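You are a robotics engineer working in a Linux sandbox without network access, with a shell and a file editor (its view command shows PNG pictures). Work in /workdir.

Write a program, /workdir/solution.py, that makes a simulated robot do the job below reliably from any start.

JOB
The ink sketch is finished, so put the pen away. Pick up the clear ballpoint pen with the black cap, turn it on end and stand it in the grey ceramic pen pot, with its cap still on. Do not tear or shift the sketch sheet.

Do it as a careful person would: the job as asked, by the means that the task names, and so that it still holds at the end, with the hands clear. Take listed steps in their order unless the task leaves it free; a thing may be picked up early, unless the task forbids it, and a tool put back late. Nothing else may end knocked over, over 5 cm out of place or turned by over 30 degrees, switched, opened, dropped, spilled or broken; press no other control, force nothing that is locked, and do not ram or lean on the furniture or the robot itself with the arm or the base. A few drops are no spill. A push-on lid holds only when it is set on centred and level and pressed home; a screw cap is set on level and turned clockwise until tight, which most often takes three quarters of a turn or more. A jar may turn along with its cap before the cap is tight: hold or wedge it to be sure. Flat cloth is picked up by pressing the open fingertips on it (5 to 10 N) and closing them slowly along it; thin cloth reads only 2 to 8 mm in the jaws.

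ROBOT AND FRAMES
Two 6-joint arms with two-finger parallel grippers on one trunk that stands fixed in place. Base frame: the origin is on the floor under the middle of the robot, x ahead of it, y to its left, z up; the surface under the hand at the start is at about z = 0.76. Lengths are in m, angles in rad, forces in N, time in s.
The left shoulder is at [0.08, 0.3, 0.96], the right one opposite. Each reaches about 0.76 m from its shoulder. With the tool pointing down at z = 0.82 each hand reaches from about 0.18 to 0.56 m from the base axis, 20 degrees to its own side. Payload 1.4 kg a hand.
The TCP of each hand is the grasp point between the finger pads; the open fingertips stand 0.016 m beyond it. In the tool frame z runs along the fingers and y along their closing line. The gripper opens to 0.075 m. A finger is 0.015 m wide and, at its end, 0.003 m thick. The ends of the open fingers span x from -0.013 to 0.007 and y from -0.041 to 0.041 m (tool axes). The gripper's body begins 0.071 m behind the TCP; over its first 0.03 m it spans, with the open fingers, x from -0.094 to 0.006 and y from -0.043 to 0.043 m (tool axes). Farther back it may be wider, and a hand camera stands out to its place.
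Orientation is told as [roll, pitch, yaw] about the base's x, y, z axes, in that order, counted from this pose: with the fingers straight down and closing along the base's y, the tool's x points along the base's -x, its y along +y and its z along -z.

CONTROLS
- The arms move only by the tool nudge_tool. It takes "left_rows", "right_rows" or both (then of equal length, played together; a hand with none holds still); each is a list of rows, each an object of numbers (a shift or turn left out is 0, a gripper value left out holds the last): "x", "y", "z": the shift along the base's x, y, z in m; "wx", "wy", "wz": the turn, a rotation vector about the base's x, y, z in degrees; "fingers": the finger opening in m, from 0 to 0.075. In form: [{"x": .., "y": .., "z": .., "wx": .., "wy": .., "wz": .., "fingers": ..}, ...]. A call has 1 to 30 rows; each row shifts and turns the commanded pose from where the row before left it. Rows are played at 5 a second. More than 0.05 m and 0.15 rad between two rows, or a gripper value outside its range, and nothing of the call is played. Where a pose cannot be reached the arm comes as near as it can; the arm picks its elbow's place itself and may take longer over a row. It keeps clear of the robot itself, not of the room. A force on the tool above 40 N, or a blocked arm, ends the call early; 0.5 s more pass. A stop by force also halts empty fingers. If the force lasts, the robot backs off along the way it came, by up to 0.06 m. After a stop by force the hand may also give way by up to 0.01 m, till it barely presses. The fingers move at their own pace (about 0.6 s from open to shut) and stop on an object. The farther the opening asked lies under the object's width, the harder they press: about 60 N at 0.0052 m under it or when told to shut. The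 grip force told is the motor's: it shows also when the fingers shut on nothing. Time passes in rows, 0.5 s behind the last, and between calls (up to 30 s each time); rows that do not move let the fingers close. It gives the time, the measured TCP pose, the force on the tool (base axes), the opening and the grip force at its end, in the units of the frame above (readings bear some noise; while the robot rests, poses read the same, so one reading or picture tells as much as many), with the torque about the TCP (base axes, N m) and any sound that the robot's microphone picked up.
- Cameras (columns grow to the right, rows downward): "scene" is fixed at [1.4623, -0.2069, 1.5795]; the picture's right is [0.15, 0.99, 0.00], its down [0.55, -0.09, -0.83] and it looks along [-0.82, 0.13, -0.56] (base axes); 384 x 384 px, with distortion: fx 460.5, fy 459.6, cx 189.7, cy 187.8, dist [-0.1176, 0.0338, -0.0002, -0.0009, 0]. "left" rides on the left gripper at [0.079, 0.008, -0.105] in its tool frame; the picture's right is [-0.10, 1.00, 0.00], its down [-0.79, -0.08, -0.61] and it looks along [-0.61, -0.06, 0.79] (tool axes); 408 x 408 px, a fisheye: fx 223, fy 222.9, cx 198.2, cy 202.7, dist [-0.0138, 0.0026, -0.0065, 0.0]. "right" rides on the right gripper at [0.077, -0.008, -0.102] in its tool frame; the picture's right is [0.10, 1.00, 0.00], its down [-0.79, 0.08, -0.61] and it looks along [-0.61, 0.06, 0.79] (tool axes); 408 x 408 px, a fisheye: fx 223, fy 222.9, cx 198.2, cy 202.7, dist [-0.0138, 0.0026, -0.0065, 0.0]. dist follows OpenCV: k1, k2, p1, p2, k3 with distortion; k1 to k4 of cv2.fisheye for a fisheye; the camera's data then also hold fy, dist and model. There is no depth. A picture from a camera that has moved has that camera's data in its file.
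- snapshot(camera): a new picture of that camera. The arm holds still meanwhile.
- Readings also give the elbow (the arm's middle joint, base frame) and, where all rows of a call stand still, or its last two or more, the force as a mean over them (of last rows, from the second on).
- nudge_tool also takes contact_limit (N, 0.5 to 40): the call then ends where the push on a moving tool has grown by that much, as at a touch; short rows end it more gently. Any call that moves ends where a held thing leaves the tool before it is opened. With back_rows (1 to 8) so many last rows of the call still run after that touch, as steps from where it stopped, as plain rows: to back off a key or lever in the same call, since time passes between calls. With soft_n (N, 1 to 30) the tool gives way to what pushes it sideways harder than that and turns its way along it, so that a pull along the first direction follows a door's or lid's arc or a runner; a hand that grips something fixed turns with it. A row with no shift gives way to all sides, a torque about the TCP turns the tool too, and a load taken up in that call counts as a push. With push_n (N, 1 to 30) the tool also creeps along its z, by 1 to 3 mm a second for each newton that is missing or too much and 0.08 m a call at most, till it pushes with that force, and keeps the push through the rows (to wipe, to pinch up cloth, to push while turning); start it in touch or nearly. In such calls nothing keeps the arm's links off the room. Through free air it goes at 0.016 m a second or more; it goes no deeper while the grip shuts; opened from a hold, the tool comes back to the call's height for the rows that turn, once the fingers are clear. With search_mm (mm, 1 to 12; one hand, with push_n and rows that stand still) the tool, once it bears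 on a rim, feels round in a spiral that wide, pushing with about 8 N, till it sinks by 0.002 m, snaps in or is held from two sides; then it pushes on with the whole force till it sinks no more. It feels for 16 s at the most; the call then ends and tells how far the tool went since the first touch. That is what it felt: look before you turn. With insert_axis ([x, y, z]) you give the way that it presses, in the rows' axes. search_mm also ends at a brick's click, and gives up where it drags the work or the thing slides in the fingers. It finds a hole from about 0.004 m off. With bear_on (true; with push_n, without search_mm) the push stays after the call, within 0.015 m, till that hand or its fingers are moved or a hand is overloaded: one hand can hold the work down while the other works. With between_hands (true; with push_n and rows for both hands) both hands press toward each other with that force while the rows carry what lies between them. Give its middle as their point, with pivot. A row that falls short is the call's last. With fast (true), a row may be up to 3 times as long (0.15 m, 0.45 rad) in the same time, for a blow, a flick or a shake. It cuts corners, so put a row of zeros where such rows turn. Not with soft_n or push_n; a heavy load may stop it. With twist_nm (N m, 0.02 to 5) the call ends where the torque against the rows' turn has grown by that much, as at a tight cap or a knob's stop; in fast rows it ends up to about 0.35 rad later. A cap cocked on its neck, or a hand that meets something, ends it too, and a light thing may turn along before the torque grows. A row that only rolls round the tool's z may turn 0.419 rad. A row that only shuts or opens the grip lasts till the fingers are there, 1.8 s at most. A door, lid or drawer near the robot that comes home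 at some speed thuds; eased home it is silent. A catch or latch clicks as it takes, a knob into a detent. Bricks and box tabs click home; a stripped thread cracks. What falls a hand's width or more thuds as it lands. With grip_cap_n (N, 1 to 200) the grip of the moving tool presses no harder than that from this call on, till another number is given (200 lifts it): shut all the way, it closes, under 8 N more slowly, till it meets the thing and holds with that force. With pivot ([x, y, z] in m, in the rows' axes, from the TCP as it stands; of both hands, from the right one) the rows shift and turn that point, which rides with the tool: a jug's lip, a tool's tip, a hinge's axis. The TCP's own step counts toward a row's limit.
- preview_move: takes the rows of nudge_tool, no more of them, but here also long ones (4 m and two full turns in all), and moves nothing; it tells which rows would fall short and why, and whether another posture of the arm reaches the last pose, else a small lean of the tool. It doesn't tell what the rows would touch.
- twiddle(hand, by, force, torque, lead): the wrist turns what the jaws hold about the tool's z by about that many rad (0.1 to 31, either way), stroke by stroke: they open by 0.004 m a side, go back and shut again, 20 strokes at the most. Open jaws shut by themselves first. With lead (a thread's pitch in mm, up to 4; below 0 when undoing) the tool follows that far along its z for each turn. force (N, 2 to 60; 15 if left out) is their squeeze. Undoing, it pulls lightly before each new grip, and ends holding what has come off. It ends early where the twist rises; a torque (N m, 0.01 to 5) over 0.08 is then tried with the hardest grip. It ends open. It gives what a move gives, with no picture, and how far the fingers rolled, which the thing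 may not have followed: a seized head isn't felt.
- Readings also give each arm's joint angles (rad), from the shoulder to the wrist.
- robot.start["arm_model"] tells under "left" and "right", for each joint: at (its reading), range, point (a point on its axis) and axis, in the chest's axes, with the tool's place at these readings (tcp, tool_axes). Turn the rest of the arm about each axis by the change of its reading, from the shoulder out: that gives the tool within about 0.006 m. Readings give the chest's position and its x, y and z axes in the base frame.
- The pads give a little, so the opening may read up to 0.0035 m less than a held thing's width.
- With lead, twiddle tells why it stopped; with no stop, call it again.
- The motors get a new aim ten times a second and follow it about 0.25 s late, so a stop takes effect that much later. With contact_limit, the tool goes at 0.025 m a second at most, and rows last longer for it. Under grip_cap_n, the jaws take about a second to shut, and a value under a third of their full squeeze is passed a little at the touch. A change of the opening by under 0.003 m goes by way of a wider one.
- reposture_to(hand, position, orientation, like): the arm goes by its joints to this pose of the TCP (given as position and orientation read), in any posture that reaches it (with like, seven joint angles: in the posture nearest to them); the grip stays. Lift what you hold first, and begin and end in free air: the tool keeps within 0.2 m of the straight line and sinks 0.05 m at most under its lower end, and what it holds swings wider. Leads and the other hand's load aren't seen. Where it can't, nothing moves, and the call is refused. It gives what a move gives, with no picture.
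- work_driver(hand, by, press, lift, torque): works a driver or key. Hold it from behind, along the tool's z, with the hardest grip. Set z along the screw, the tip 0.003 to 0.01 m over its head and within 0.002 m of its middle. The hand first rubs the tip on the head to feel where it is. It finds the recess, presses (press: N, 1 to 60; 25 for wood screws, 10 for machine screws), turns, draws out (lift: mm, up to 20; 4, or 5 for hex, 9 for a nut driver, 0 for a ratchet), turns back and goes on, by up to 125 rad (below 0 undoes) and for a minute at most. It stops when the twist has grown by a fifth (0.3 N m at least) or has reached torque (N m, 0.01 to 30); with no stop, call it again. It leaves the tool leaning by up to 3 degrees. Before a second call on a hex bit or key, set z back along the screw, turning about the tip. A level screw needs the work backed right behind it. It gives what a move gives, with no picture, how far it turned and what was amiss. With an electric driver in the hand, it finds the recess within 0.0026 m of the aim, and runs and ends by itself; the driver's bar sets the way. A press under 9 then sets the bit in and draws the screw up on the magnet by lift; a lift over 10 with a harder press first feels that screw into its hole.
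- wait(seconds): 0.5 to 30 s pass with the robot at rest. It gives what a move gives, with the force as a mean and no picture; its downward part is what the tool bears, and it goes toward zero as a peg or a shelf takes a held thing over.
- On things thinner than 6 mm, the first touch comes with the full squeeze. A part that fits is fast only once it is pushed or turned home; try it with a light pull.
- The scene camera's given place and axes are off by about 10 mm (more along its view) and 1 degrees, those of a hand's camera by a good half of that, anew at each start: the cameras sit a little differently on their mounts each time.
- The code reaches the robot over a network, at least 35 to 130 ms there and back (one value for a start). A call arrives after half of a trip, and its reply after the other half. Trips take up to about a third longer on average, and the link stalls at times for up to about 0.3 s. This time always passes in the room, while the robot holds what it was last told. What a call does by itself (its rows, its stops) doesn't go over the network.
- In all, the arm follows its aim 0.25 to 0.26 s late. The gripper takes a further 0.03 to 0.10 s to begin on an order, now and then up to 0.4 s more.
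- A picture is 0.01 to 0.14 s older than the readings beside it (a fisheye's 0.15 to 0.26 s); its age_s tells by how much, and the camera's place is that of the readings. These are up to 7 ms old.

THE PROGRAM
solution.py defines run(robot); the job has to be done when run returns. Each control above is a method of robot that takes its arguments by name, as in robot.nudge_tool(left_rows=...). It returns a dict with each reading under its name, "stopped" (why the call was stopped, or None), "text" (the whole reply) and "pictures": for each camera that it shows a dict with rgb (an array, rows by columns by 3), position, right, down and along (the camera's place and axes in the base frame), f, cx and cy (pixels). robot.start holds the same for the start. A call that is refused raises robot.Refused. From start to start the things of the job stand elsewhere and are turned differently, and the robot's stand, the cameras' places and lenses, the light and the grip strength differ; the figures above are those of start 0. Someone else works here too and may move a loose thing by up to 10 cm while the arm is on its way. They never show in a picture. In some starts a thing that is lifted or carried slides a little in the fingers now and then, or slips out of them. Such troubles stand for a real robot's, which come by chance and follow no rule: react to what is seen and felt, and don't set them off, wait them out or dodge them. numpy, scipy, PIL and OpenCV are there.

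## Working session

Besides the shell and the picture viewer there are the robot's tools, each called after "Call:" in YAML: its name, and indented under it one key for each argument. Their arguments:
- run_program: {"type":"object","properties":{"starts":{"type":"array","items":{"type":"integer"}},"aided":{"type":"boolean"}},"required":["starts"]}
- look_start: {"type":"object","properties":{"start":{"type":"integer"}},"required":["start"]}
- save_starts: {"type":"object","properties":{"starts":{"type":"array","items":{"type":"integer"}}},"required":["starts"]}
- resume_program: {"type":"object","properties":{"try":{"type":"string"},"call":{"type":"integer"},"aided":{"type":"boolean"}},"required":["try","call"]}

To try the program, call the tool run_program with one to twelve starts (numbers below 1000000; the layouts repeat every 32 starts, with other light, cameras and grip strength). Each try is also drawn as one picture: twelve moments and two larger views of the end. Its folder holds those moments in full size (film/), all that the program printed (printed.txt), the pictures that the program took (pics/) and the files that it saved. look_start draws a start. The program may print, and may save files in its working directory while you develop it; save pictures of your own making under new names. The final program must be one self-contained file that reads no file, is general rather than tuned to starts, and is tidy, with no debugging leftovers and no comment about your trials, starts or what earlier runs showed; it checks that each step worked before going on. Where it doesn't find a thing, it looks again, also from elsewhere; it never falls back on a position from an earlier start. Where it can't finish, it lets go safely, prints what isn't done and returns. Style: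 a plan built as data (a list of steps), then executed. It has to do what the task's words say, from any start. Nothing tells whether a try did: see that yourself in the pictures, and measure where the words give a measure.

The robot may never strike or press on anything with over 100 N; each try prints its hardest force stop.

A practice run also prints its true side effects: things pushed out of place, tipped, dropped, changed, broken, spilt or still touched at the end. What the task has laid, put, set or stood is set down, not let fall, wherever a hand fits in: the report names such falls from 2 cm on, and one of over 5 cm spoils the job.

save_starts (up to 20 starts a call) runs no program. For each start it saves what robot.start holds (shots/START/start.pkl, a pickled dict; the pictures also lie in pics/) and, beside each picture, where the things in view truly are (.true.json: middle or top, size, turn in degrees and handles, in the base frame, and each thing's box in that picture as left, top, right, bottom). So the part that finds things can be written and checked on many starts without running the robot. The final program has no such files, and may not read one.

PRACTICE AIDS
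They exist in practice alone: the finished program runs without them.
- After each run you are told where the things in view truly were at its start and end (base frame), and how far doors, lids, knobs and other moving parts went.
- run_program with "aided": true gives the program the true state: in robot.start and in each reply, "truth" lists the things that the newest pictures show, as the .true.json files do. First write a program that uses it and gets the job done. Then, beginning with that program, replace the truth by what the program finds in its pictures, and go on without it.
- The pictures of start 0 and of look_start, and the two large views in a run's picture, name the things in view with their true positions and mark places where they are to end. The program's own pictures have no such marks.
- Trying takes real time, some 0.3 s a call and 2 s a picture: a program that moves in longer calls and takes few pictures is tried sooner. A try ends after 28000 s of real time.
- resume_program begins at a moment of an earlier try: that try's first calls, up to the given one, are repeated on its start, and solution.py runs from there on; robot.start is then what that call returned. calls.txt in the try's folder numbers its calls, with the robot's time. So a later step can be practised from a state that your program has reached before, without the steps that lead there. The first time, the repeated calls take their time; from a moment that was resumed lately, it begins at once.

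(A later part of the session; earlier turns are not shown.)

Call:
run_program:
  starts: [128198,96132,160165,128462,160020,7,3,15,19]
  aided: true

```text
start 128198: the program ran to its end; ended at 219 s after 157 calls; force stops 0; side effects: none; picture: runs/022_start128198/film.png
truly, at the start (base frame, m): ballpoint pen middle [0.562, 0.141, 0.765], turned -51.0 degrees; pen pot middle [0.677, -0.296, 0.805], turned -15.0 degrees; model stand middle [0.569, 0.639, 0.43], turned 0.0 degrees; curtain ring middle [0.395, 0.435, 0.839], slid to -0.0 (shut 0.0, open -0.094); curtain ring middle [0.353, 0.435, 0.839], slid to -0.0 (shut 0.0, open -0.056); curtain ring middle [0.455, 0.435, 0.839], slid to 0.0 (shut 0.0, open -0.15); curtain ring middle [0.31, 0.435, 0.839], slid to -0.0 (shut 0.0, open -0.017); curtain ring middle [0.535, 0.435, 0.839], slid to 0.0 (shut 0.0, open -0.226); wing nut middle [0.383, -0.12, 0.816], turned 0.0 degrees; washer middle [0.383, -0.12, 0.804], turned 0.0 degrees; block magnet middle [0.51, 0.19, 0.763], turned 3.0 degrees; washer middle [0.383, -0.12, 0.802], turned 0.0 degrees; hex lock nut middle [0.383, -0.12, 0.797], turned 0.0 degrees; pen cap middle [0.534, 0.207, 0.766], turned -50.0 degrees; block magnet middle [0.514, -0.137, 0.763], turned 24.0 degrees; curtain ring middle [0.618, 0.435, 0.839], slid to 0.0 (shut 0.0, open -0.305)
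truly, at the end (base frame, m): ballpoint pen middle [0.667, -0.294, 0.826], turned 126.0 degrees; pen pot middle [0.677, -0.296, 0.805], turned -15.0 degrees; model stand middle [0.569, 0.639, 0.43], turned 0.0 degrees; curtain ring middle [0.395, 0.435, 0.839], slid to -0.0 (shut 0.0, open -0.094); curtain ring middle [0.455, 0.435, 0.839], slid to 0.0 (shut 0.0, open -0.15); wing nut middle [0.383, -0.12, 0.816], turned 0.0 degrees; curtain ring middle [0.535, 0.435, 0.839], slid to 0.0 (shut 0.0, open -0.226); pen cap middle [0.628, -0.288, 0.886], turned 126.0 degrees; curtain ring middle [0.618, 0.435, 0.839], slid to 0.0 (shut 0.0, open -0.305); pebble middle [0.545, 0.665, 0.917], turned 40.0 degrees; model turntable middle [0.5, 0.699, 0.901], turned to 0.0 degrees (shut 0.0, open 90.0); curtain ring middle [0.696, 0.435, 0.839], slid to 0.0 (shut 0.0, open -0.379); block magnet middle [0.508, 0.031, 0.763], turned 76.0 degrees
truly, parts that move: curtain ring slides from 0 (shut) to -94 (open) mm: -0 at the start, -0 to -0 on the way, -0 at the end; curtain ring slides from 0 (shut) to -56 (open) mm: -0 at the start, -0 to -0 on the way, -0 at the end; curtain ring slides from 0 (shut) to -150 (open) mm: 0 at the start, 0 to 0 on the way, 0 at the end; curtain ring slides from 0 (shut) to -17 (open) mm: -0 at the start, -0 to -0 on the way, -0 at the end; curtain ring slides from 0 (shut) to -226 (open) mm: 0 at the start, 0 to 0 on the way, 0 at the end; curtain ring slides from 0 (shut) to -305 (open) mm: 0 at the start, 0 to 0 on the way, 0 at the end; curtain ring slides from 0 (shut) to -379 (open) mm: 0 at the start, 0 to 0 on the way, 0 at the end; model turntable turns from 0 (shut) to 90 (open) degrees: 0 at the start, 0 to 0 on the way, 0 at the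 end
FAULT None
the pen stands in the pot

start 96132: the program ran to its end; ended at 204 s after 161 calls; force stops 0; side effects: none; picture: runs/022_start96132/film.png
truly, at the start (base frame, m): ballpoint pen middle [0.462, 0.141, 0.765], turned -51.0 degrees; pen pot middle [0.504, -0.363, 0.805], turned -61.0 degrees; model stand middle [0.469, 0.639, 0.43], turned 0.0 degrees; curtain ring middle [0.435, 0.435, 0.839], slid to 0.0 (shut 0.0, open -0.226); curtain ring middle [0.355, 0.435, 0.839], slid to 0.0 (shut 0.0, open -0.15); pen cap middle [0.434, 0.207, 0.766], turned -50.0 degrees; block magnet middle [0.41, 0.19, 0.763], turned 3.0 degrees; curtain ring middle [0.295, 0.435, 0.839], slid to -0.0 (shut 0.0, open -0.094); curtain ring middle [0.518, 0.435, 0.839], slid to 0.0 (shut 0.0, open -0.305); curtain ring middle [0.253, 0.435, 0.839], slid to -0.0 (shut 0.0, open -0.056); block magnet middle [0.414, -0.137, 0.763], turned 24.0 degrees; wing nut middle [0.283, -0.12, 0.816], turned 0.0 degrees; washer middle [0.283, -0.12, 0.804], turned 0.0 degrees; washer middle [0.283, -0.12, 0.802], turned 0.0 degrees; hex lock nut middle [0.283, -0.12, 0.797], turned 0.0 degrees; curtain ring middle [0.596, 0.435, 0.839], slid to 0.0 (shut 0.0, open -0.379)
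truly, at the end (base frame, m): ballpoint pen middle [0.493, -0.361, 0.826], turned 158.0 degrees; pen pot middle [0.504, -0.363, 0.805], turned -61.0 degrees; model stand middle [0.469, 0.639, 0.43], turned 0.0 degrees; pen cap middle [0.456, -0.352, 0.886], turned 158.0 degrees; curtain ring middle [0.295, 0.435, 0.839], slid to -0.0 (shut 0.0, open -0.094); curtain ring middle [0.355, 0.435, 0.839], slid to 0.0 (shut 0.0, open -0.15); curtain ring middle [0.253, 0.435, 0.839], slid to -0.0 (shut 0.0, open -0.056); curtain ring middle [0.435, 0.435, 0.839], slid to 0.0 (shut 0.0, open -0.226); curtain ring middle [0.518, 0.435, 0.839], slid to 0.0 (shut 0.0, open -0.305); wing nut middle [0.283, -0.12, 0.816], turned 0.0 degrees; washer middle [0.283, -0.12, 0.804], turned 0.0 degrees; hex lock nut middle [0.283, -0.12, 0.797], turned 0.0 degrees; block magnet middle [0.41, 0.189, 0.763], turned 3.0 degrees; curtain ring middle [0.596, 0.435, 0.839], slid to 0.0 (shut 0.0, open -0.379); block magnet middle [0.408, 0.031, 0.763], turned 76.0 degrees; plaster wedge middle [0.664, 0.552, 0.897], turned 15.0 degrees
truly, parts that move: curtain ring slides from 0 (shut) to -226 (open) mm: 0 at the start, 0 to 0 on the way, 0 at the end; curtain ring slides from 0 (shut) to -150 (open) mm: 0 at the start, 0 to 0 on the way, 0 at the end; curtain ring slides from 0 (shut) to -94 (open) mm: -0 at the start, -0 to -0 on the way, -0 at the end; curtain ring slides from 0 (shut) to -305 (open) mm: 0 at the start, 0 to 0 on the way, 0 at the end; curtain ring slides from 0 (shut) to -56 (open) mm: -0 at the start, -0 to -0 on the way, -0 at the end; curtain ring slides from 0 (shut) to -379 (open) mm: 0 at the start, 0 to 0 on the way, 0 at the end; model turntable turns from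 0 (shut) to 90 (open) degrees: 0 at the start, 0 to 0 on the way, 0 at the end; curtain ring slides from 0 (shut) to -439 (open) mm: 0 at the start, 0 to 0 on the way, 0 at the end
FAULT None
the pen stands in the pot

start 160165: the program ran to its end; ended at 202 s after 160 calls; force stops 0; side effects: none; picture: runs/022_start160165/film.png
truly, at the start (base frame, m): ballpoint pen middle [0.263, 0.391, 0.765], turned -6.0 degrees; pen pot middle [0.548, 0.016, 0.805], turned 26.0 degrees; model stand middle [-0.085, 0.748, 0.43], turned 45.0 degrees; sketch sheet middle [0.389, 0.354, 0.76], its own corners [[0.432, 0.149, 0.76], [0.601, 0.318, 0.76], [0.354, 0.566, 0.76], [0.177, 0.389, 0.76]], 100% lying open; block magnet middle [0.301, 0.275, 0.763], turned 121.0 degrees; block magnet middle [0.425, 0.16, 0.763], turned 69.0 degrees; push pin middle [0.595, 0.319, 0.773], turned 45.0 degrees; wing nut middle [0.32, 0.08, 0.816], turned 45.0 degrees; washer middle [0.32, 0.08, 0.804], turned 45.0 degrees; washer middle [0.32, 0.08, 0.802], turned 45.0 degrees; hex lock nut middle [0.32, 0.08, 0.797], turned 45.0 degrees; pen cap middle [0.196, 0.418, 0.766], turned -5.0 degrees; push pin middle [0.352, 0.56, 0.773], turned 45.0 degrees; push pin middle [0.574, 0.547, 0.769], turned -65.0 degrees; pin dish middle [0.573, 0.559, 0.767], turned 45.0 degrees; eraser middle [0.675, 0.463, 0.766], turned 115.0 degrees
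truly, at the end (base frame, m): ballpoint pen middle [0.541, 0.025, 0.826], turned 74.0 degrees; pen pot middle [0.548, 0.016, 0.805], turned 26.0 degrees; model stand middle [-0.085, 0.748, 0.43], turned 45.0 degrees; block magnet middle [0.301, 0.275, 0.763], turned 121.0 degrees; sketch sheet middle [0.389, 0.354, 0.76], its own corners [[0.432, 0.149, 0.76], [0.601, 0.318, 0.76], [0.354, 0.566, 0.76], [0.177, 0.389, 0.76]], 100% lying open; wing nut middle [0.32, 0.08, 0.816], turned 45.0 degrees; washer middle [0.32, 0.08, 0.804], turned 45.0 degrees; hex lock nut middle [0.32, 0.08, 0.797], turned 45.0 degrees; pen cap middle [0.511, 0.048, 0.887], turned 74.0 degrees; pin dish middle [0.573, 0.559, 0.767], turned 45.0 degrees; desk lamp arm middle [0.451, 0.729, 1.133], turned to 0.0 degrees (shut 0.0, open 120.0)
truly, parts that move: desk lamp switch turns from -22 (shut) to 22 (open) degrees: -22 at the start, -22 to -22 on the way, -22 at the end; curtain ring slides from 0 (shut) to -226 (open) mm: 0 at the start, 0 to 0 on the way, 0 at the end; curtain ring slides from 0 (shut) to -305 (open) mm: 0 at the start, 0 to 0 on the way, 0 at the end; curtain ring slides from 0 (shut) to -491 (open) mm: 0 at the start, 0 to 0 on the way, 0 at the end; pen drawer slides from 0 (shut) to 300 (open) mm: 0 at the start, 0 to 0 on the way, 0 at the end; desk lamp arm turns from 0 (shut) to 120 (open) degrees: 0 at the start, 0 to 0 on the way, 0 at the end
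FAULT None
the pen stands in the pot

start 128462: the program ran to its end; ended at 200 s after 151 calls; force stops 0; side effects: none; picture: runs/022_start128462/film.png
truly, at the start (base frame, m): ballpoint pen middle [0.562, 0.091, 0.765], turned -51.0 degrees; pen pot middle [0.492, -0.267, 0.805], turned 98.0 degrees; model stand middle [0.569, 0.589, 0.43], turned 0.0 degrees; curtain ring middle [0.395, 0.385, 0.839], slid to -0.0 (shut 0.0, open -0.094); curtain ring middle [0.353, 0.385, 0.839], slid to -0.0 (shut 0.0, open -0.056); curtain ring middle [0.455, 0.385, 0.839], slid to 0.0 (shut 0.0, open -0.15); curtain ring middle [0.31, 0.385, 0.839], slid to -0.0 (shut 0.0, open -0.017); wing nut middle [0.383, -0.17, 0.816], turned 0.0 degrees; washer middle [0.383, -0.17, 0.804], turned 0.0 degrees; washer middle [0.383, -0.17, 0.802], turned 0.0 degrees; hex lock nut middle [0.383, -0.17, 0.797], turned 0.0 degrees; curtain ring middle [0.535, 0.385, 0.839], slid to 0.0 (shut 0.0, open -0.226); block magnet middle [0.514, -0.187, 0.763], turned 24.0 degrees; pen cap middle [0.534, 0.157, 0.766], turned -50.0 degrees; block magnet middle [0.51, 0.14, 0.763], turned 3.0 degrees; curtain ring middle [0.618, 0.385, 0.839], slid to 0.0 (shut 0.0, open -0.305)
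truly, at the end (base frame, m): ballpoint pen middle [0.481, -0.268, 0.826], turned 129.0 degrees; pen pot middle [0.492, -0.267, 0.805], turned 98.0 degrees; model stand middle [0.569, 0.589, 0.43], turned 0.0 degrees; curtain ring middle [0.31, 0.385, 0.839], slid to -0.0 (shut 0.0, open -0.017); curtain ring middle [0.353, 0.385, 0.839], slid to -0.0 (shut 0.0, open -0.056); pen cap middle [0.443, -0.261, 0.887], turned 129.0 degrees; curtain ring middle [0.395, 0.385, 0.839], slid to -0.0 (shut 0.0, open -0.094); curtain ring middle [0.455, 0.385, 0.839], slid to 0.0 (shut 0.0, open -0.15); wing nut middle [0.383, -0.17, 0.816], turned 0.0 degrees; hex lock nut middle [0.383, -0.17, 0.797], turned 0.0 degrees; curtain ring middle [0.535, 0.385, 0.839], slid to 0.0 (shut 0.0, open -0.226); curtain ring middle [0.618, 0.385, 0.839], slid to 0.0 (shut 0.0, open -0.305); pebble middle [0.545, 0.615, 0.917], turned 40.0 degrees; model turntable middle [0.5, 0.649, 0.901], turned to 0.0 degrees (shut 0.0, open 90.0); plaster cube middle [0.47, 0.685, 0.937], turned 25.0 degrees; block magnet middle [0.508, -0.019, 0.763], turned 76.0 degrees
truly, parts that move: curtain ring slides from 0 (shut) to -94 (open) mm: -0 at the start, -0 to -0 on the way, -0 at the end; curtain ring slides from 0 (shut) to -56 (open) mm: -0 at the start, -0 to -0 on the way, -0 at the end; curtain ring slides from 0 (shut) to -150 (open) mm: 0 at the start, 0 to 0 on the way, 0 at the end; curtain ring slides from 0 (shut) to -17 (open) mm: -0 at the start, -0 to -0 on the way, -0 at the end; curtain ring slides from 0 (shut) to -226 (open) mm: 0 at the start, 0 to 0 on the way, 0 at the end; curtain ring slides from 0 (shut) to -305 (open) mm: 0 at the start, 0 to 0 on the way, 0 at the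 end; curtain ring slides from 0 (shut) to -379 (open) mm: 0 at the start, 0 to 0 on the way, 0 at the end; model turntable turns from 0 (shut) to 90 (open) degrees: 0 at the start, 0 to 0 on the way, 0 at the end
FAULT None
the pen stands in the pot

start 160020: the program ran to its end; ended at 206 s after 160 calls; force stops 0; side effects: none; picture: runs/022_start160020/film.png
truly, at the start (base frame, m): ballpoint pen middle [0.263, 0.391, 0.765], turned -6.0 degrees; pen pot middle [0.544, 0.025, 0.805], turned -20.0 degrees; model stand middle [-0.085, 0.748, 0.43], turned 45.0 degrees; sketch sheet middle [0.389, 0.354, 0.76], its own corners [[0.432, 0.149, 0.76], [0.601, 0.318, 0.76], [0.354, 0.566, 0.76], [0.177, 0.389, 0.76]], 100% lying open; block magnet middle [0.301, 0.275, 0.763], turned 121.0 degrees; block magnet middle [0.425, 0.16, 0.763], turned 69.0 degrees; push pin middle [0.595, 0.319, 0.773], turned 45.0 degrees; wing nut middle [0.32, 0.08, 0.816], turned 45.0 degrees; washer middle [0.32, 0.08, 0.804], turned 45.0 degrees; washer middle [0.32, 0.08, 0.802], turned 45.0 degrees; hex lock nut middle [0.32, 0.08, 0.797], turned 45.0 degrees; pen cap middle [0.196, 0.418, 0.766], turned -5.0 degrees; push pin middle [0.352, 0.56, 0.773], turned 45.0 degrees; push pin middle [0.574, 0.547, 0.769], turned -65.0 degrees; pin dish middle [0.573, 0.559, 0.767], turned 45.0 degrees; eraser middle [0.675, 0.463, 0.766], turned 115.0 degrees
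truly, at the end (base frame, m): ballpoint pen middle [0.534, 0.03, 0.826], turned -102.0 degrees; pen pot middle [0.544, 0.025, 0.805], turned -20.0 degrees; model stand middle [-0.085, 0.748, 0.43], turned 45.0 degrees; block magnet middle [0.302, 0.275, 0.763], turned 121.0 degrees; sketch sheet middle [0.389, 0.354, 0.76], its own corners [[0.432, 0.149, 0.76], [0.601, 0.318, 0.76], [0.354, 0.566, 0.76], [0.177, 0.389, 0.76]], 100% lying open; wing nut middle [0.32, 0.08, 0.816], turned 45.0 degrees; push pin middle [0.352, 0.56, 0.773], turned 45.0 degrees; hex lock nut middle [0.32, 0.08, 0.797], turned 45.0 degrees; pen cap middle [0.499, 0.042, 0.887], turned -102.0 degrees; desk lamp switch middle [0.444, 0.656, 0.831], turned to -22.0 degrees (shut -22.0, open 22.0); curtain ring middle [0.035, 0.58, 0.839], slid to -0.0 (shut 0.0, open -0.226); curtain ring middle [0.094, 0.639, 0.839], slid to 0.0 (shut 0.0, open -0.305); pin dish middle [0.573, 0.559, 0.767], turned 45.0 degrees; curtain ring middle [-0.021, 0.523, 0.839], slid to 0.0 (shut 0.0, open -0.15); curtain ring middle [0.149, 0.694, 0.839], slid to 0.0 (shut 0.0, open -0.379); desk lamp arm middle [0.451, 0.729, 1.133], turned to 0.0 degrees (shut 0.0, open 120.0)
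truly, parts that move: desk lamp switch turns from -22 (shut) to 22 (open) degrees: -22 at the start, -22 to -22 on the way, -22 at the end; curtain ring slides from 0 (shut) to -226 (open) mm: 0 at the start, 0 to 0 on the way, -0 at the end; curtain ring slides from 0 (shut) to -305 (open) mm: 0 at the start, 0 to 0 on the way, 0 at the end; curtain ring slides from 0 (shut) to -150 (open) mm: 0 at the start, 0 to 0 on the way, 0 at the end; curtain ring slides from 0 (shut) to -94 (open) mm: -0 at the start, -0 to -0 on the way, -0 at the end; curtain ring slides from 0 (shut) to -379 (open) mm: 0 at the start, 0 to 0 on the way, 0 at the end; desk lamp arm turns from 0 (shut) to 120 (open) degrees: 0 at the start, 0 to 0 on the way, 0 at the end; curtain ring slides from 0 (shut) to -56 (open) mm: -0 at the start, -0 to -0 on the way, -0 at the end
FAULT None
the pen stands in the pot

start 7: the program ran to its end; ended at 372 s after 305 calls; force stops 0; side effects: none; picture: runs/022_start7/film.png
truly, at the start (base frame, m): ballpoint pen middle [0.512, 0.141, 0.765], turned -51.0 degrees; pen pot middle [0.475, -0.31, 0.805], turned 47.0 degrees; model stand middle [0.519, 0.639, 0.43], turned 0.0 degrees; curtain ring middle [0.405, 0.435, 0.839], slid to 0.0 (shut 0.0, open -0.15); curtain ring middle [0.345, 0.435, 0.839], slid to -0.0 (shut 0.0, open -0.094); curtain ring middle [0.485, 0.435, 0.839], slid to 0.0 (shut 0.0, open -0.226); curtain ring middle [0.303, 0.435, 0.839], slid to -0.0 (shut 0.0, open -0.056); pen cap middle [0.484, 0.207, 0.766], turned -50.0 degrees; block magnet middle [0.46, 0.19, 0.763], turned 3.0 degrees; curtain ring middle [0.26, 0.435, 0.839], slid to -0.0 (shut 0.0, open -0.017); wing nut middle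 [0.333, -0.12, 0.816], turned 0.0 degrees; washer middle [0.333, -0.12, 0.804], turned 0.0 degrees; washer middle [0.333, -0.12, 0.802], turned 0.0 degrees; hex lock nut middle [0.333, -0.12, 0.797], turned 0.0 degrees; block magnet middle [0.464, -0.137, 0.763], turned 24.0 degrees; curtain ring middle [0.568, 0.435, 0.839], slid to 0.0 (shut 0.0, open -0.305)
truly, at the end (base frame, m): ballpoint pen middle [0.383, -0.089, 0.765], turned -88.0 degrees; pen pot middle [0.475, -0.31, 0.805], turned 47.0 degrees; model stand middle [0.519, 0.639, 0.43], turned 0.0 degrees; curtain ring middle [0.345, 0.435, 0.839], slid to -0.0 (shut 0.0, open -0.094); curtain ring middle [0.405, 0.435, 0.839], slid to 0.0 (shut 0.0, open -0.15); curtain ring middle [0.485, 0.435, 0.839], slid to 0.0 (shut 0.0, open -0.226); wing nut middle [0.333, -0.12, 0.816], turned 0.0 degrees; hex lock nut middle [0.333, -0.12, 0.797], turned 0.0 degrees; block magnet middle [0.46, 0.189, 0.763], turned 3.0 degrees; curtain ring middle [0.568, 0.435, 0.839], slid to 0.0 (shut 0.0, open -0.305); block magnet middle [0.464, -0.137, 0.763], turned 24.0 degrees; pen cap middle [0.382, -0.017, 0.765], turned -88.0 degrees; model turntable middle [0.45, 0.699, 0.901], turned to 0.0 degrees (shut 0.0, open 90.0); block magnet middle [0.458, 0.031, 0.763], turned 76.0 degrees
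truly, parts that move: curtain ring slides from 0 (shut) to -150 (open) mm: 0 at the start, 0 to 0 on the way, 0 at the end; curtain ring slides from 0 (shut) to -94 (open) mm: -0 at the start, -0 to -0 on the way, -0 at the end; curtain ring slides from 0 (shut) to -226 (open) mm: 0 at the start, 0 to 0 on the way, 0 at the end; curtain ring slides from 0 (shut) to -56 (open) mm: -0 at the start, -0 to -0 on the way, -0 at the end; curtain ring slides from 0 (shut) to -17 (open) mm: -0 at the start, -0 to -0 on the way, -0 at the end; curtain ring slides from 0 (shut) to -305 (open) mm: 0 at the start, 0 to 0 on the way, 0 at the end; curtain ring slides from 0 (shut) to -379 (open) mm: 0 at the start, 0 to 0 on the way, 0 at the end; curtain ring slides from 0 (shut) to -439 (open) mm: 0 at the start, 0 to 0 on the way, 0 at the end
FAULT giveup
setback: the pen does not go into the pot
setback: the pen does not go into the pot
not done: the pen does not stand in the pot

start 3: the program ran to its end; ended at 219 s after 153 calls; force stops 0; side effects: none; picture: runs/022_start3/film.png
truly, at the start (base frame, m): ballpoint pen middle [0.562, 0.091, 0.765], turned -51.0 degrees; pen pot middle [0.526, -0.393, 0.805], turned 177.0 degrees; model stand middle [0.569, 0.589, 0.43], turned 0.0 degrees; curtain ring middle [0.395, 0.385, 0.839], slid to -0.0 (shut 0.0, open -0.094); curtain ring middle [0.353, 0.385, 0.839], slid to -0.0 (shut 0.0, open -0.056); curtain ring middle [0.31, 0.385, 0.839], slid to -0.0 (shut 0.0, open -0.017); wing nut middle [0.383, -0.17, 0.816], turned 0.0 degrees; washer middle [0.383, -0.17, 0.804], turned 0.0 degrees; washer middle [0.383, -0.17, 0.802], turned 0.0 degrees; hex lock nut middle [0.383, -0.17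, 0.797], turned 0.0 degrees; block magnet middle [0.514, -0.187, 0.763], turned 24.0 degrees; pen cap middle [0.534, 0.157, 0.766], turned -50.0 degrees; block magnet middle [0.51, 0.14, 0.763], turned 3.0 degrees; curtain ring middle [0.618, 0.385, 0.839], slid to 0.0 (shut 0.0, open -0.305); curtain ring middle [0.696, 0.385, 0.839], slid to 0.0 (shut 0.0, open -0.379); block magnet middle [0.507, -0.019, 0.763], turned 76.0 degrees
truly, at the end (base frame, m): ballpoint pen middle [0.419, 0.089, 0.764], turned 109.0 degrees; pen pot middle [0.526, -0.393, 0.805], turned 177.0 degrees; model stand middle [0.569, 0.589, 0.43], turned 0.0 degrees; curtain ring middle [0.31, 0.385, 0.839], slid to -0.0 (shut 0.0, open -0.017); curtain ring middle [0.353, 0.385, 0.839], slid to -0.0 (shut 0.0, open -0.056); curtain ring middle [0.395, 0.385, 0.839], slid to -0.0 (shut 0.0, open -0.094); curtain ring middle [0.455, 0.385, 0.839], slid to 0.0 (shut 0.0, open -0.15); wing nut middle [0.383, -0.17, 0.816], turned 0.0 degrees; curtain ring middle [0.535, 0.385, 0.839], slid to 0.0 (shut 0.0, open -0.226); curtain ring middle [0.618, 0.385, 0.839], slid to 0.0 (shut 0.0, open -0.305); block magnet middle [0.51, 0.139, 0.763], turned 3.0 degrees; pebble middle [0.545, 0.615, 0.917], turned 40.0 degrees; model turntable middle [0.5, 0.649, 0.901], turned to 0.0 degrees (shut 0.0, open 90.0); plaster cube middle [0.47, 0.685, 0.937], turned 25.0 degrees; pen cap middle [0.442, 0.021, 0.765], turned 109.0 degrees; curtain ring middle [0.696, 0.385, 0.839], slid to 0.0 (shut 0.0, open -0.379)
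truly, parts that move: curtain ring slides from 0 (shut) to -94 (open) mm: -0 at the start, -0 to -0 on the way, -0 at the end; curtain ring slides from 0 (shut) to -56 (open) mm: -0 at the start, -0 to -0 on the way, -0 at the end; curtain ring slides from 0 (shut) to -17 (open) mm: -0 at the start, -0 to -0 on the way, -0 at the end; curtain ring slides from 0 (shut) to -305 (open) mm: 0 at the start, 0 to 0 on the way, 0 at the end; curtain ring slides from 0 (shut) to -379 (open) mm: 0 at the start, 0 to 0 on the way, 0 at the end; model turntable turns from 0 (shut) to 90 (open) degrees: 0 at the start, 0 to 0 on the way, 0 at the end; curtain ring slides from 0 (shut) to -150 (open) mm: 0 at the start, 0 to 0 on the way, 0 at the end; curtain ring slides from 0 (shut) to -226 (open) mm: 0 at the start, 0 to 0 on the way, 0 at the end
FAULT nopot
setback: the pot is not where it was seen
setback: the pot was not found
not done: the pen does not stand in the pot

start 15: the program ran to its end; ended at 844 s after 515 calls; force stops 0; side effects: none; picture: runs/022_start15/film.png
truly, at the start (base frame, m): ballpoint pen middle [0.512, 0.141, 0.765], turned -51.0 degrees; pen pot middle [0.497, -0.264, 0.805], turned 12.0 degrees; model stand middle [0.519, 0.639, 0.43], turned 0.0 degrees; curtain ring middle [0.405, 0.435, 0.839], slid to 0.0 (shut 0.0, open -0.15); curtain ring middle [0.345, 0.435, 0.839], slid to -0.0 (shut 0.0, open -0.094); curtain ring middle [0.485, 0.435, 0.839], slid to 0.0 (shut 0.0, open -0.226); pen cap middle [0.484, 0.207, 0.766], turned -50.0 degrees; curtain ring middle [0.303, 0.435, 0.839], slid to -0.0 (shut 0.0, open -0.056); block magnet middle [0.46, 0.19, 0.763], turned 3.0 degrees; curtain ring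 middle [0.26, 0.435, 0.839], slid to -0.0 (shut 0.0, open -0.017); wing nut middle [0.333, -0.12, 0.816], turned 0.0 degrees; washer middle [0.333, -0.12, 0.804], turned 0.0 degrees; washer middle [0.333, -0.12, 0.802], turned 0.0 degrees; hex lock nut middle [0.333, -0.12, 0.797], turned 0.0 degrees; block magnet middle [0.464, -0.137, 0.763], turned 24.0 degrees; curtain ring middle [0.568, 0.435, 0.839], slid to 0.0 (shut 0.0, open -0.305)
truly, at the end (base frame, m): ballpoint pen middle [0.407, -0.237, 0.765], turned 27.0 degrees; pen pot middle [0.497, -0.264, 0.805], turned 12.0 degrees; model stand middle [0.519, 0.639, 0.43], turned 0.0 degrees; curtain ring middle [0.303, 0.435, 0.839], slid to -0.0 (shut 0.0, open -0.056); curtain ring middle [0.345, 0.435, 0.839], slid to -0.0 (shut 0.0, open -0.094); curtain ring middle [0.26, 0.435, 0.839], slid to -0.0 (shut 0.0, open -0.017); curtain ring middle [0.405, 0.435, 0.839], slid to 0.0 (shut 0.0, open -0.15); curtain ring middle [0.485, 0.435, 0.839], slid to 0.0 (shut 0.0, open -0.226); wing nut middle [0.333, -0.12, 0.816], turned 0.0 degrees; pen cap middle [0.471, -0.204, 0.765], turned 27.0 degrees; block magnet middle [0.46, 0.19, 0.763], turned 3.0 degrees; curtain ring middle [0.568, 0.435, 0.839], slid to 0.0 (shut 0.0, open -0.305); curtain ring middle [0.646, 0.435, 0.839], slid to 0.0 (shut 0.0, open -0.379); pebble middle [0.495, 0.665, 0.917], turned 40.0 degrees; model turntable middle [0.45, 0.699, 0.901], turned to 0.0 degrees (shut 0.0, open 90.0); plaster cube middle [0.42, 0.735, 0.937], turned 25.0 degrees
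truly, parts that move: curtain ring slides from 0 (shut) to -150 (open) mm: 0 at the start, 0 to 0 on the way, 0 at the end; curtain ring slides from 0 (shut) to -94 (open) mm: -0 at the start, -0 to -0 on the way, -0 at the end; curtain ring slides from 0 (shut) to -226 (open) mm: 0 at the start, 0 to 0 on the way, 0 at the end; curtain ring slides from 0 (shut) to -56 (open) mm: -0 at the start, -0 to -0 on the way, -0 at the end; curtain ring slides from 0 (shut) to -17 (open) mm: -0 at the start, -0 to -0 on the way, -0 at the end; curtain ring slides from 0 (shut) to -305 (open) mm: 0 at the start, 0 to 0 on the way, 0 at the end; model turntable turns from 0 (shut) to 90 (open) degrees: 0 at the start, 0 to 0 on the way, 0 at the end; curtain ring slides from 0 (shut) to -379 (open) mm: 0 at the start, 0 to 0 on the way, 0 at the end
FAULT drop:2:0.9
dropped at [ 0.421 -0.26   0.974]
setback: held thing left
setback: the pen is not where it was seen
setback: the pen does not lie as planned
setback: the pen is not where it was seen
setback: the pen is not where it was seen
setback: the pen is not where it was seen
setback: the pen is not where it was seen
setback: the pen is not where it was seen
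setback: the pen is not where it was seen
setback: the pen is not where it was seen
not done: the pen does not stand in the pot

start 19: the program ran to its end; ended at 358 s after 284 calls; force stops 0; side effects: none; picture: runs/022_start19/film.png
truly, at the start (base frame, m): ballpoint pen middle [0.462, 0.141, 0.765], turned -51.0 degrees; pen pot middle [0.567, -0.259, 0.805], turned -17.0 degrees; model stand middle [0.469, 0.639, 0.43], turned 0.0 degrees; curtain ring middle [0.355, 0.435, 0.839], slid to 0.0 (shut 0.0, open -0.15); curtain ring middle [0.435, 0.435, 0.839], slid to 0.0 (shut 0.0, open -0.226); pen cap middle [0.434, 0.207, 0.766], turned -50.0 degrees; block magnet middle [0.41, 0.19, 0.763], turned 3.0 degrees; curtain ring middle [0.295, 0.435, 0.839], slid to -0.0 (shut 0.0, open -0.094); curtain ring middle [0.253, 0.435, 0.839], slid to -0.0 (shut 0.0, open -0.056); block magnet middle [0.414, -0.137, 0.763], turned 24.0 degrees; wing nut middle [0.283, -0.12, 0.816], turned 0.0 degrees; washer middle [0.283, -0.12, 0.804], turned 0.0 degrees; washer middle [0.283, -0.12, 0.802], turned 0.0 degrees; hex lock nut middle [0.283, -0.12, 0.797], turned 0.0 degrees; push pin middle [0.645, 0.197, 0.773], turned 0.0 degrees; block magnet middle [0.407, 0.031, 0.763], turned 76.0 degrees
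truly, at the end (base frame, m): ballpoint pen middle [0.559, -0.261, 0.826], turned 48.0 degrees; pen pot middle [0.569, -0.259, 0.805], turned -19.0 degrees; model stand middle [0.469, 0.639, 0.43], turned 0.0 degrees; curtain ring middle [0.295, 0.435, 0.839], slid to -0.0 (shut 0.0, open -0.094); curtain ring middle [0.253, 0.435, 0.839], slid to -0.0 (shut 0.0, open -0.056); curtain ring middle [0.355, 0.435, 0.839], slid to 0.0 (shut 0.0, open -0.15); curtain ring middle [0.21, 0.435, 0.839], slid to -0.0 (shut 0.0, open -0.017); pen cap middle [0.521, -0.267, 0.886], turned 48.0 degrees; curtain ring middle [0.435, 0.435, 0.839], slid to 0.0 (shut 0.0, open -0.226); wing nut middle [0.283, -0.12, 0.816], turned 0.0 degrees; washer middle [0.283, -0.12, 0.804], turned 0.0 degrees; washer middle [0.283, -0.12, 0.802], turned 0.0 degrees; hex lock nut middle [0.283, -0.12, 0.797], turned 0.0 degrees; curtain ring middle [0.518, 0.435, 0.839], slid to 0.0 (shut 0.0, open -0.305); block magnet middle [0.414, -0.137, 0.763], turned 24.0 degrees; pebble middle [0.445, 0.665, 0.917], turned 40.0 degrees
truly, parts that move: curtain ring slides from 0 (shut) to -150 (open) mm: 0 at the start, 0 to 0 on the way, 0 at the end; curtain ring slides from 0 (shut) to -226 (open) mm: 0 at the start, 0 to 0 on the way, 0 at the end; curtain ring slides from 0 (shut) to -94 (open) mm: -0 at the start, -0 to -0 on the way, -0 at the end; curtain ring slides from 0 (shut) to -56 (open) mm: -0 at the start, -0 to -0 on the way, -0 at the end; model turntable turns from 0 (shut) to 90 (open) degrees: 0 at the start, 0 to 0 on the way, 0 at the end; curtain ring slides from 0 (shut) to -439 (open) mm: 0 at the start, 0 to 0 on the way, 0 at the end; curtain ring slides from 0 (shut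) to -305 (open) mm: 0 at the start, 0 to 0 on the way, 0 at the end; curtain ring slides from 0 (shut) to -379 (open) mm: 0 at the start, 0 to 0 on the way, 0 at the end
FAULT droppot:1
dropped at [ 0.505 -0.252  0.977]
setback: the pen slipped from the fingers
the pen stands in the pot
```

```bash
cd /workdir/dev; grep -n "" ../runs/022_start15/notes.txt | sed -n '24,62p' | cut -d: -f2- | cut -c1-110 | grep -v "pick: "
```

```text
[107] setback: held thing left
[118]    {'grip': Grip(to_tip=0.04, tip_side=True, lean=np.float64(-0.3490658503988659))}
[121]   pen seen [ 0.444 -0.224  0.765] -158 s 0.89 off [10.  8. 73.]
[125] setback: the pen is not where it was seen
[135]    {'grip': Grip(to_tip=0.065, tip_side=True, lean=np.float64(-0.5235987755982988))}
[138]   pen seen [ 0.436 -0.223  0.765] -158 s 0.90 off [18.  7. 73.]
[142]   pen seen [ 0.437 -0.226  0.765] -157 s 0.74 off [ 1.  4. 32.]
[146]   pen seen [ 0.427 -0.233  0.765] -158 s 0.57 off [11.  6. 20.]
[162]   table error -0.5
[163] setback: the pen does not lie as planned
[164]    {'grip': Grip(to_tip=0.09, tip_side=True, lean=np.float64(0.3490658503988659))}
[168] setback: the pen is not where it was seen
[193]    {'grip': Grip(to_tip=0.04, tip_side=True, lean=np.float64(-0.3490658503988659))}
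[196]   pen seen [ 0.44  -0.227  0.765] -158 s 0.82 off [ 3.  1. 72.]
[200]   pen seen [ 0.442 -0.228  0.765] -158 s 0.81 off [-1.  1. 32.]
[204] setback: the pen is not where it was seen
[230]    {'grip': Grip(to_tip=0.04, tip_side=True, lean=np.float64(-0.3490658503988659))}
[233]   pen seen [ 0.438 -0.228  0.765] -158 s 0.73 off [ 2.  1. 71.]
[237]   pen seen [ 0.44  -0.228  0.765] -158 s 0.79 off [ 0. -1. 32.]
[241]   pen seen [ 0.431 -0.231  0.765] -157 s 0.61 off [ 8.  3. 20.]
[257]   table error -0.9
[258]   pen seen [ 0.431 -0.234  0.765] -158 s 0.65 off [ 9.  4. -1.]
[265] setback: the pen is not where it was seen
[291]    {'grip': Grip(to_tip=0.04, tip_side=True, lean=np.float64(-0.3490658503988659))}
[294]   pen seen [ 0.439 -0.228  0.765] -158 s 0.80 off [ 2. -1. 71.]
[298]   pen seen [ 0.433 -0.23   0.765] -158 s 0.66 off [ 7.  3. 31.]
[302]   pen seen [ 0.432 -0.233  0.765] -158 s 0.59 off [ 2.  4. 20.]
[318]   table error -0.6
[319] setback: the pen is not where it was seen
[345]    {'grip': Grip(to_tip=0.065, tip_side=True, lean=np.float64(-0.3490658503988659))}
[348]   pen seen [ 0.444 -0.223  0.765] -158 s 0.91 off [-4. -5. 72.]
[352]   pen seen [ 0.431 -0.229  0.765] -159 s 0.70 off [15.  5. 32.]
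```

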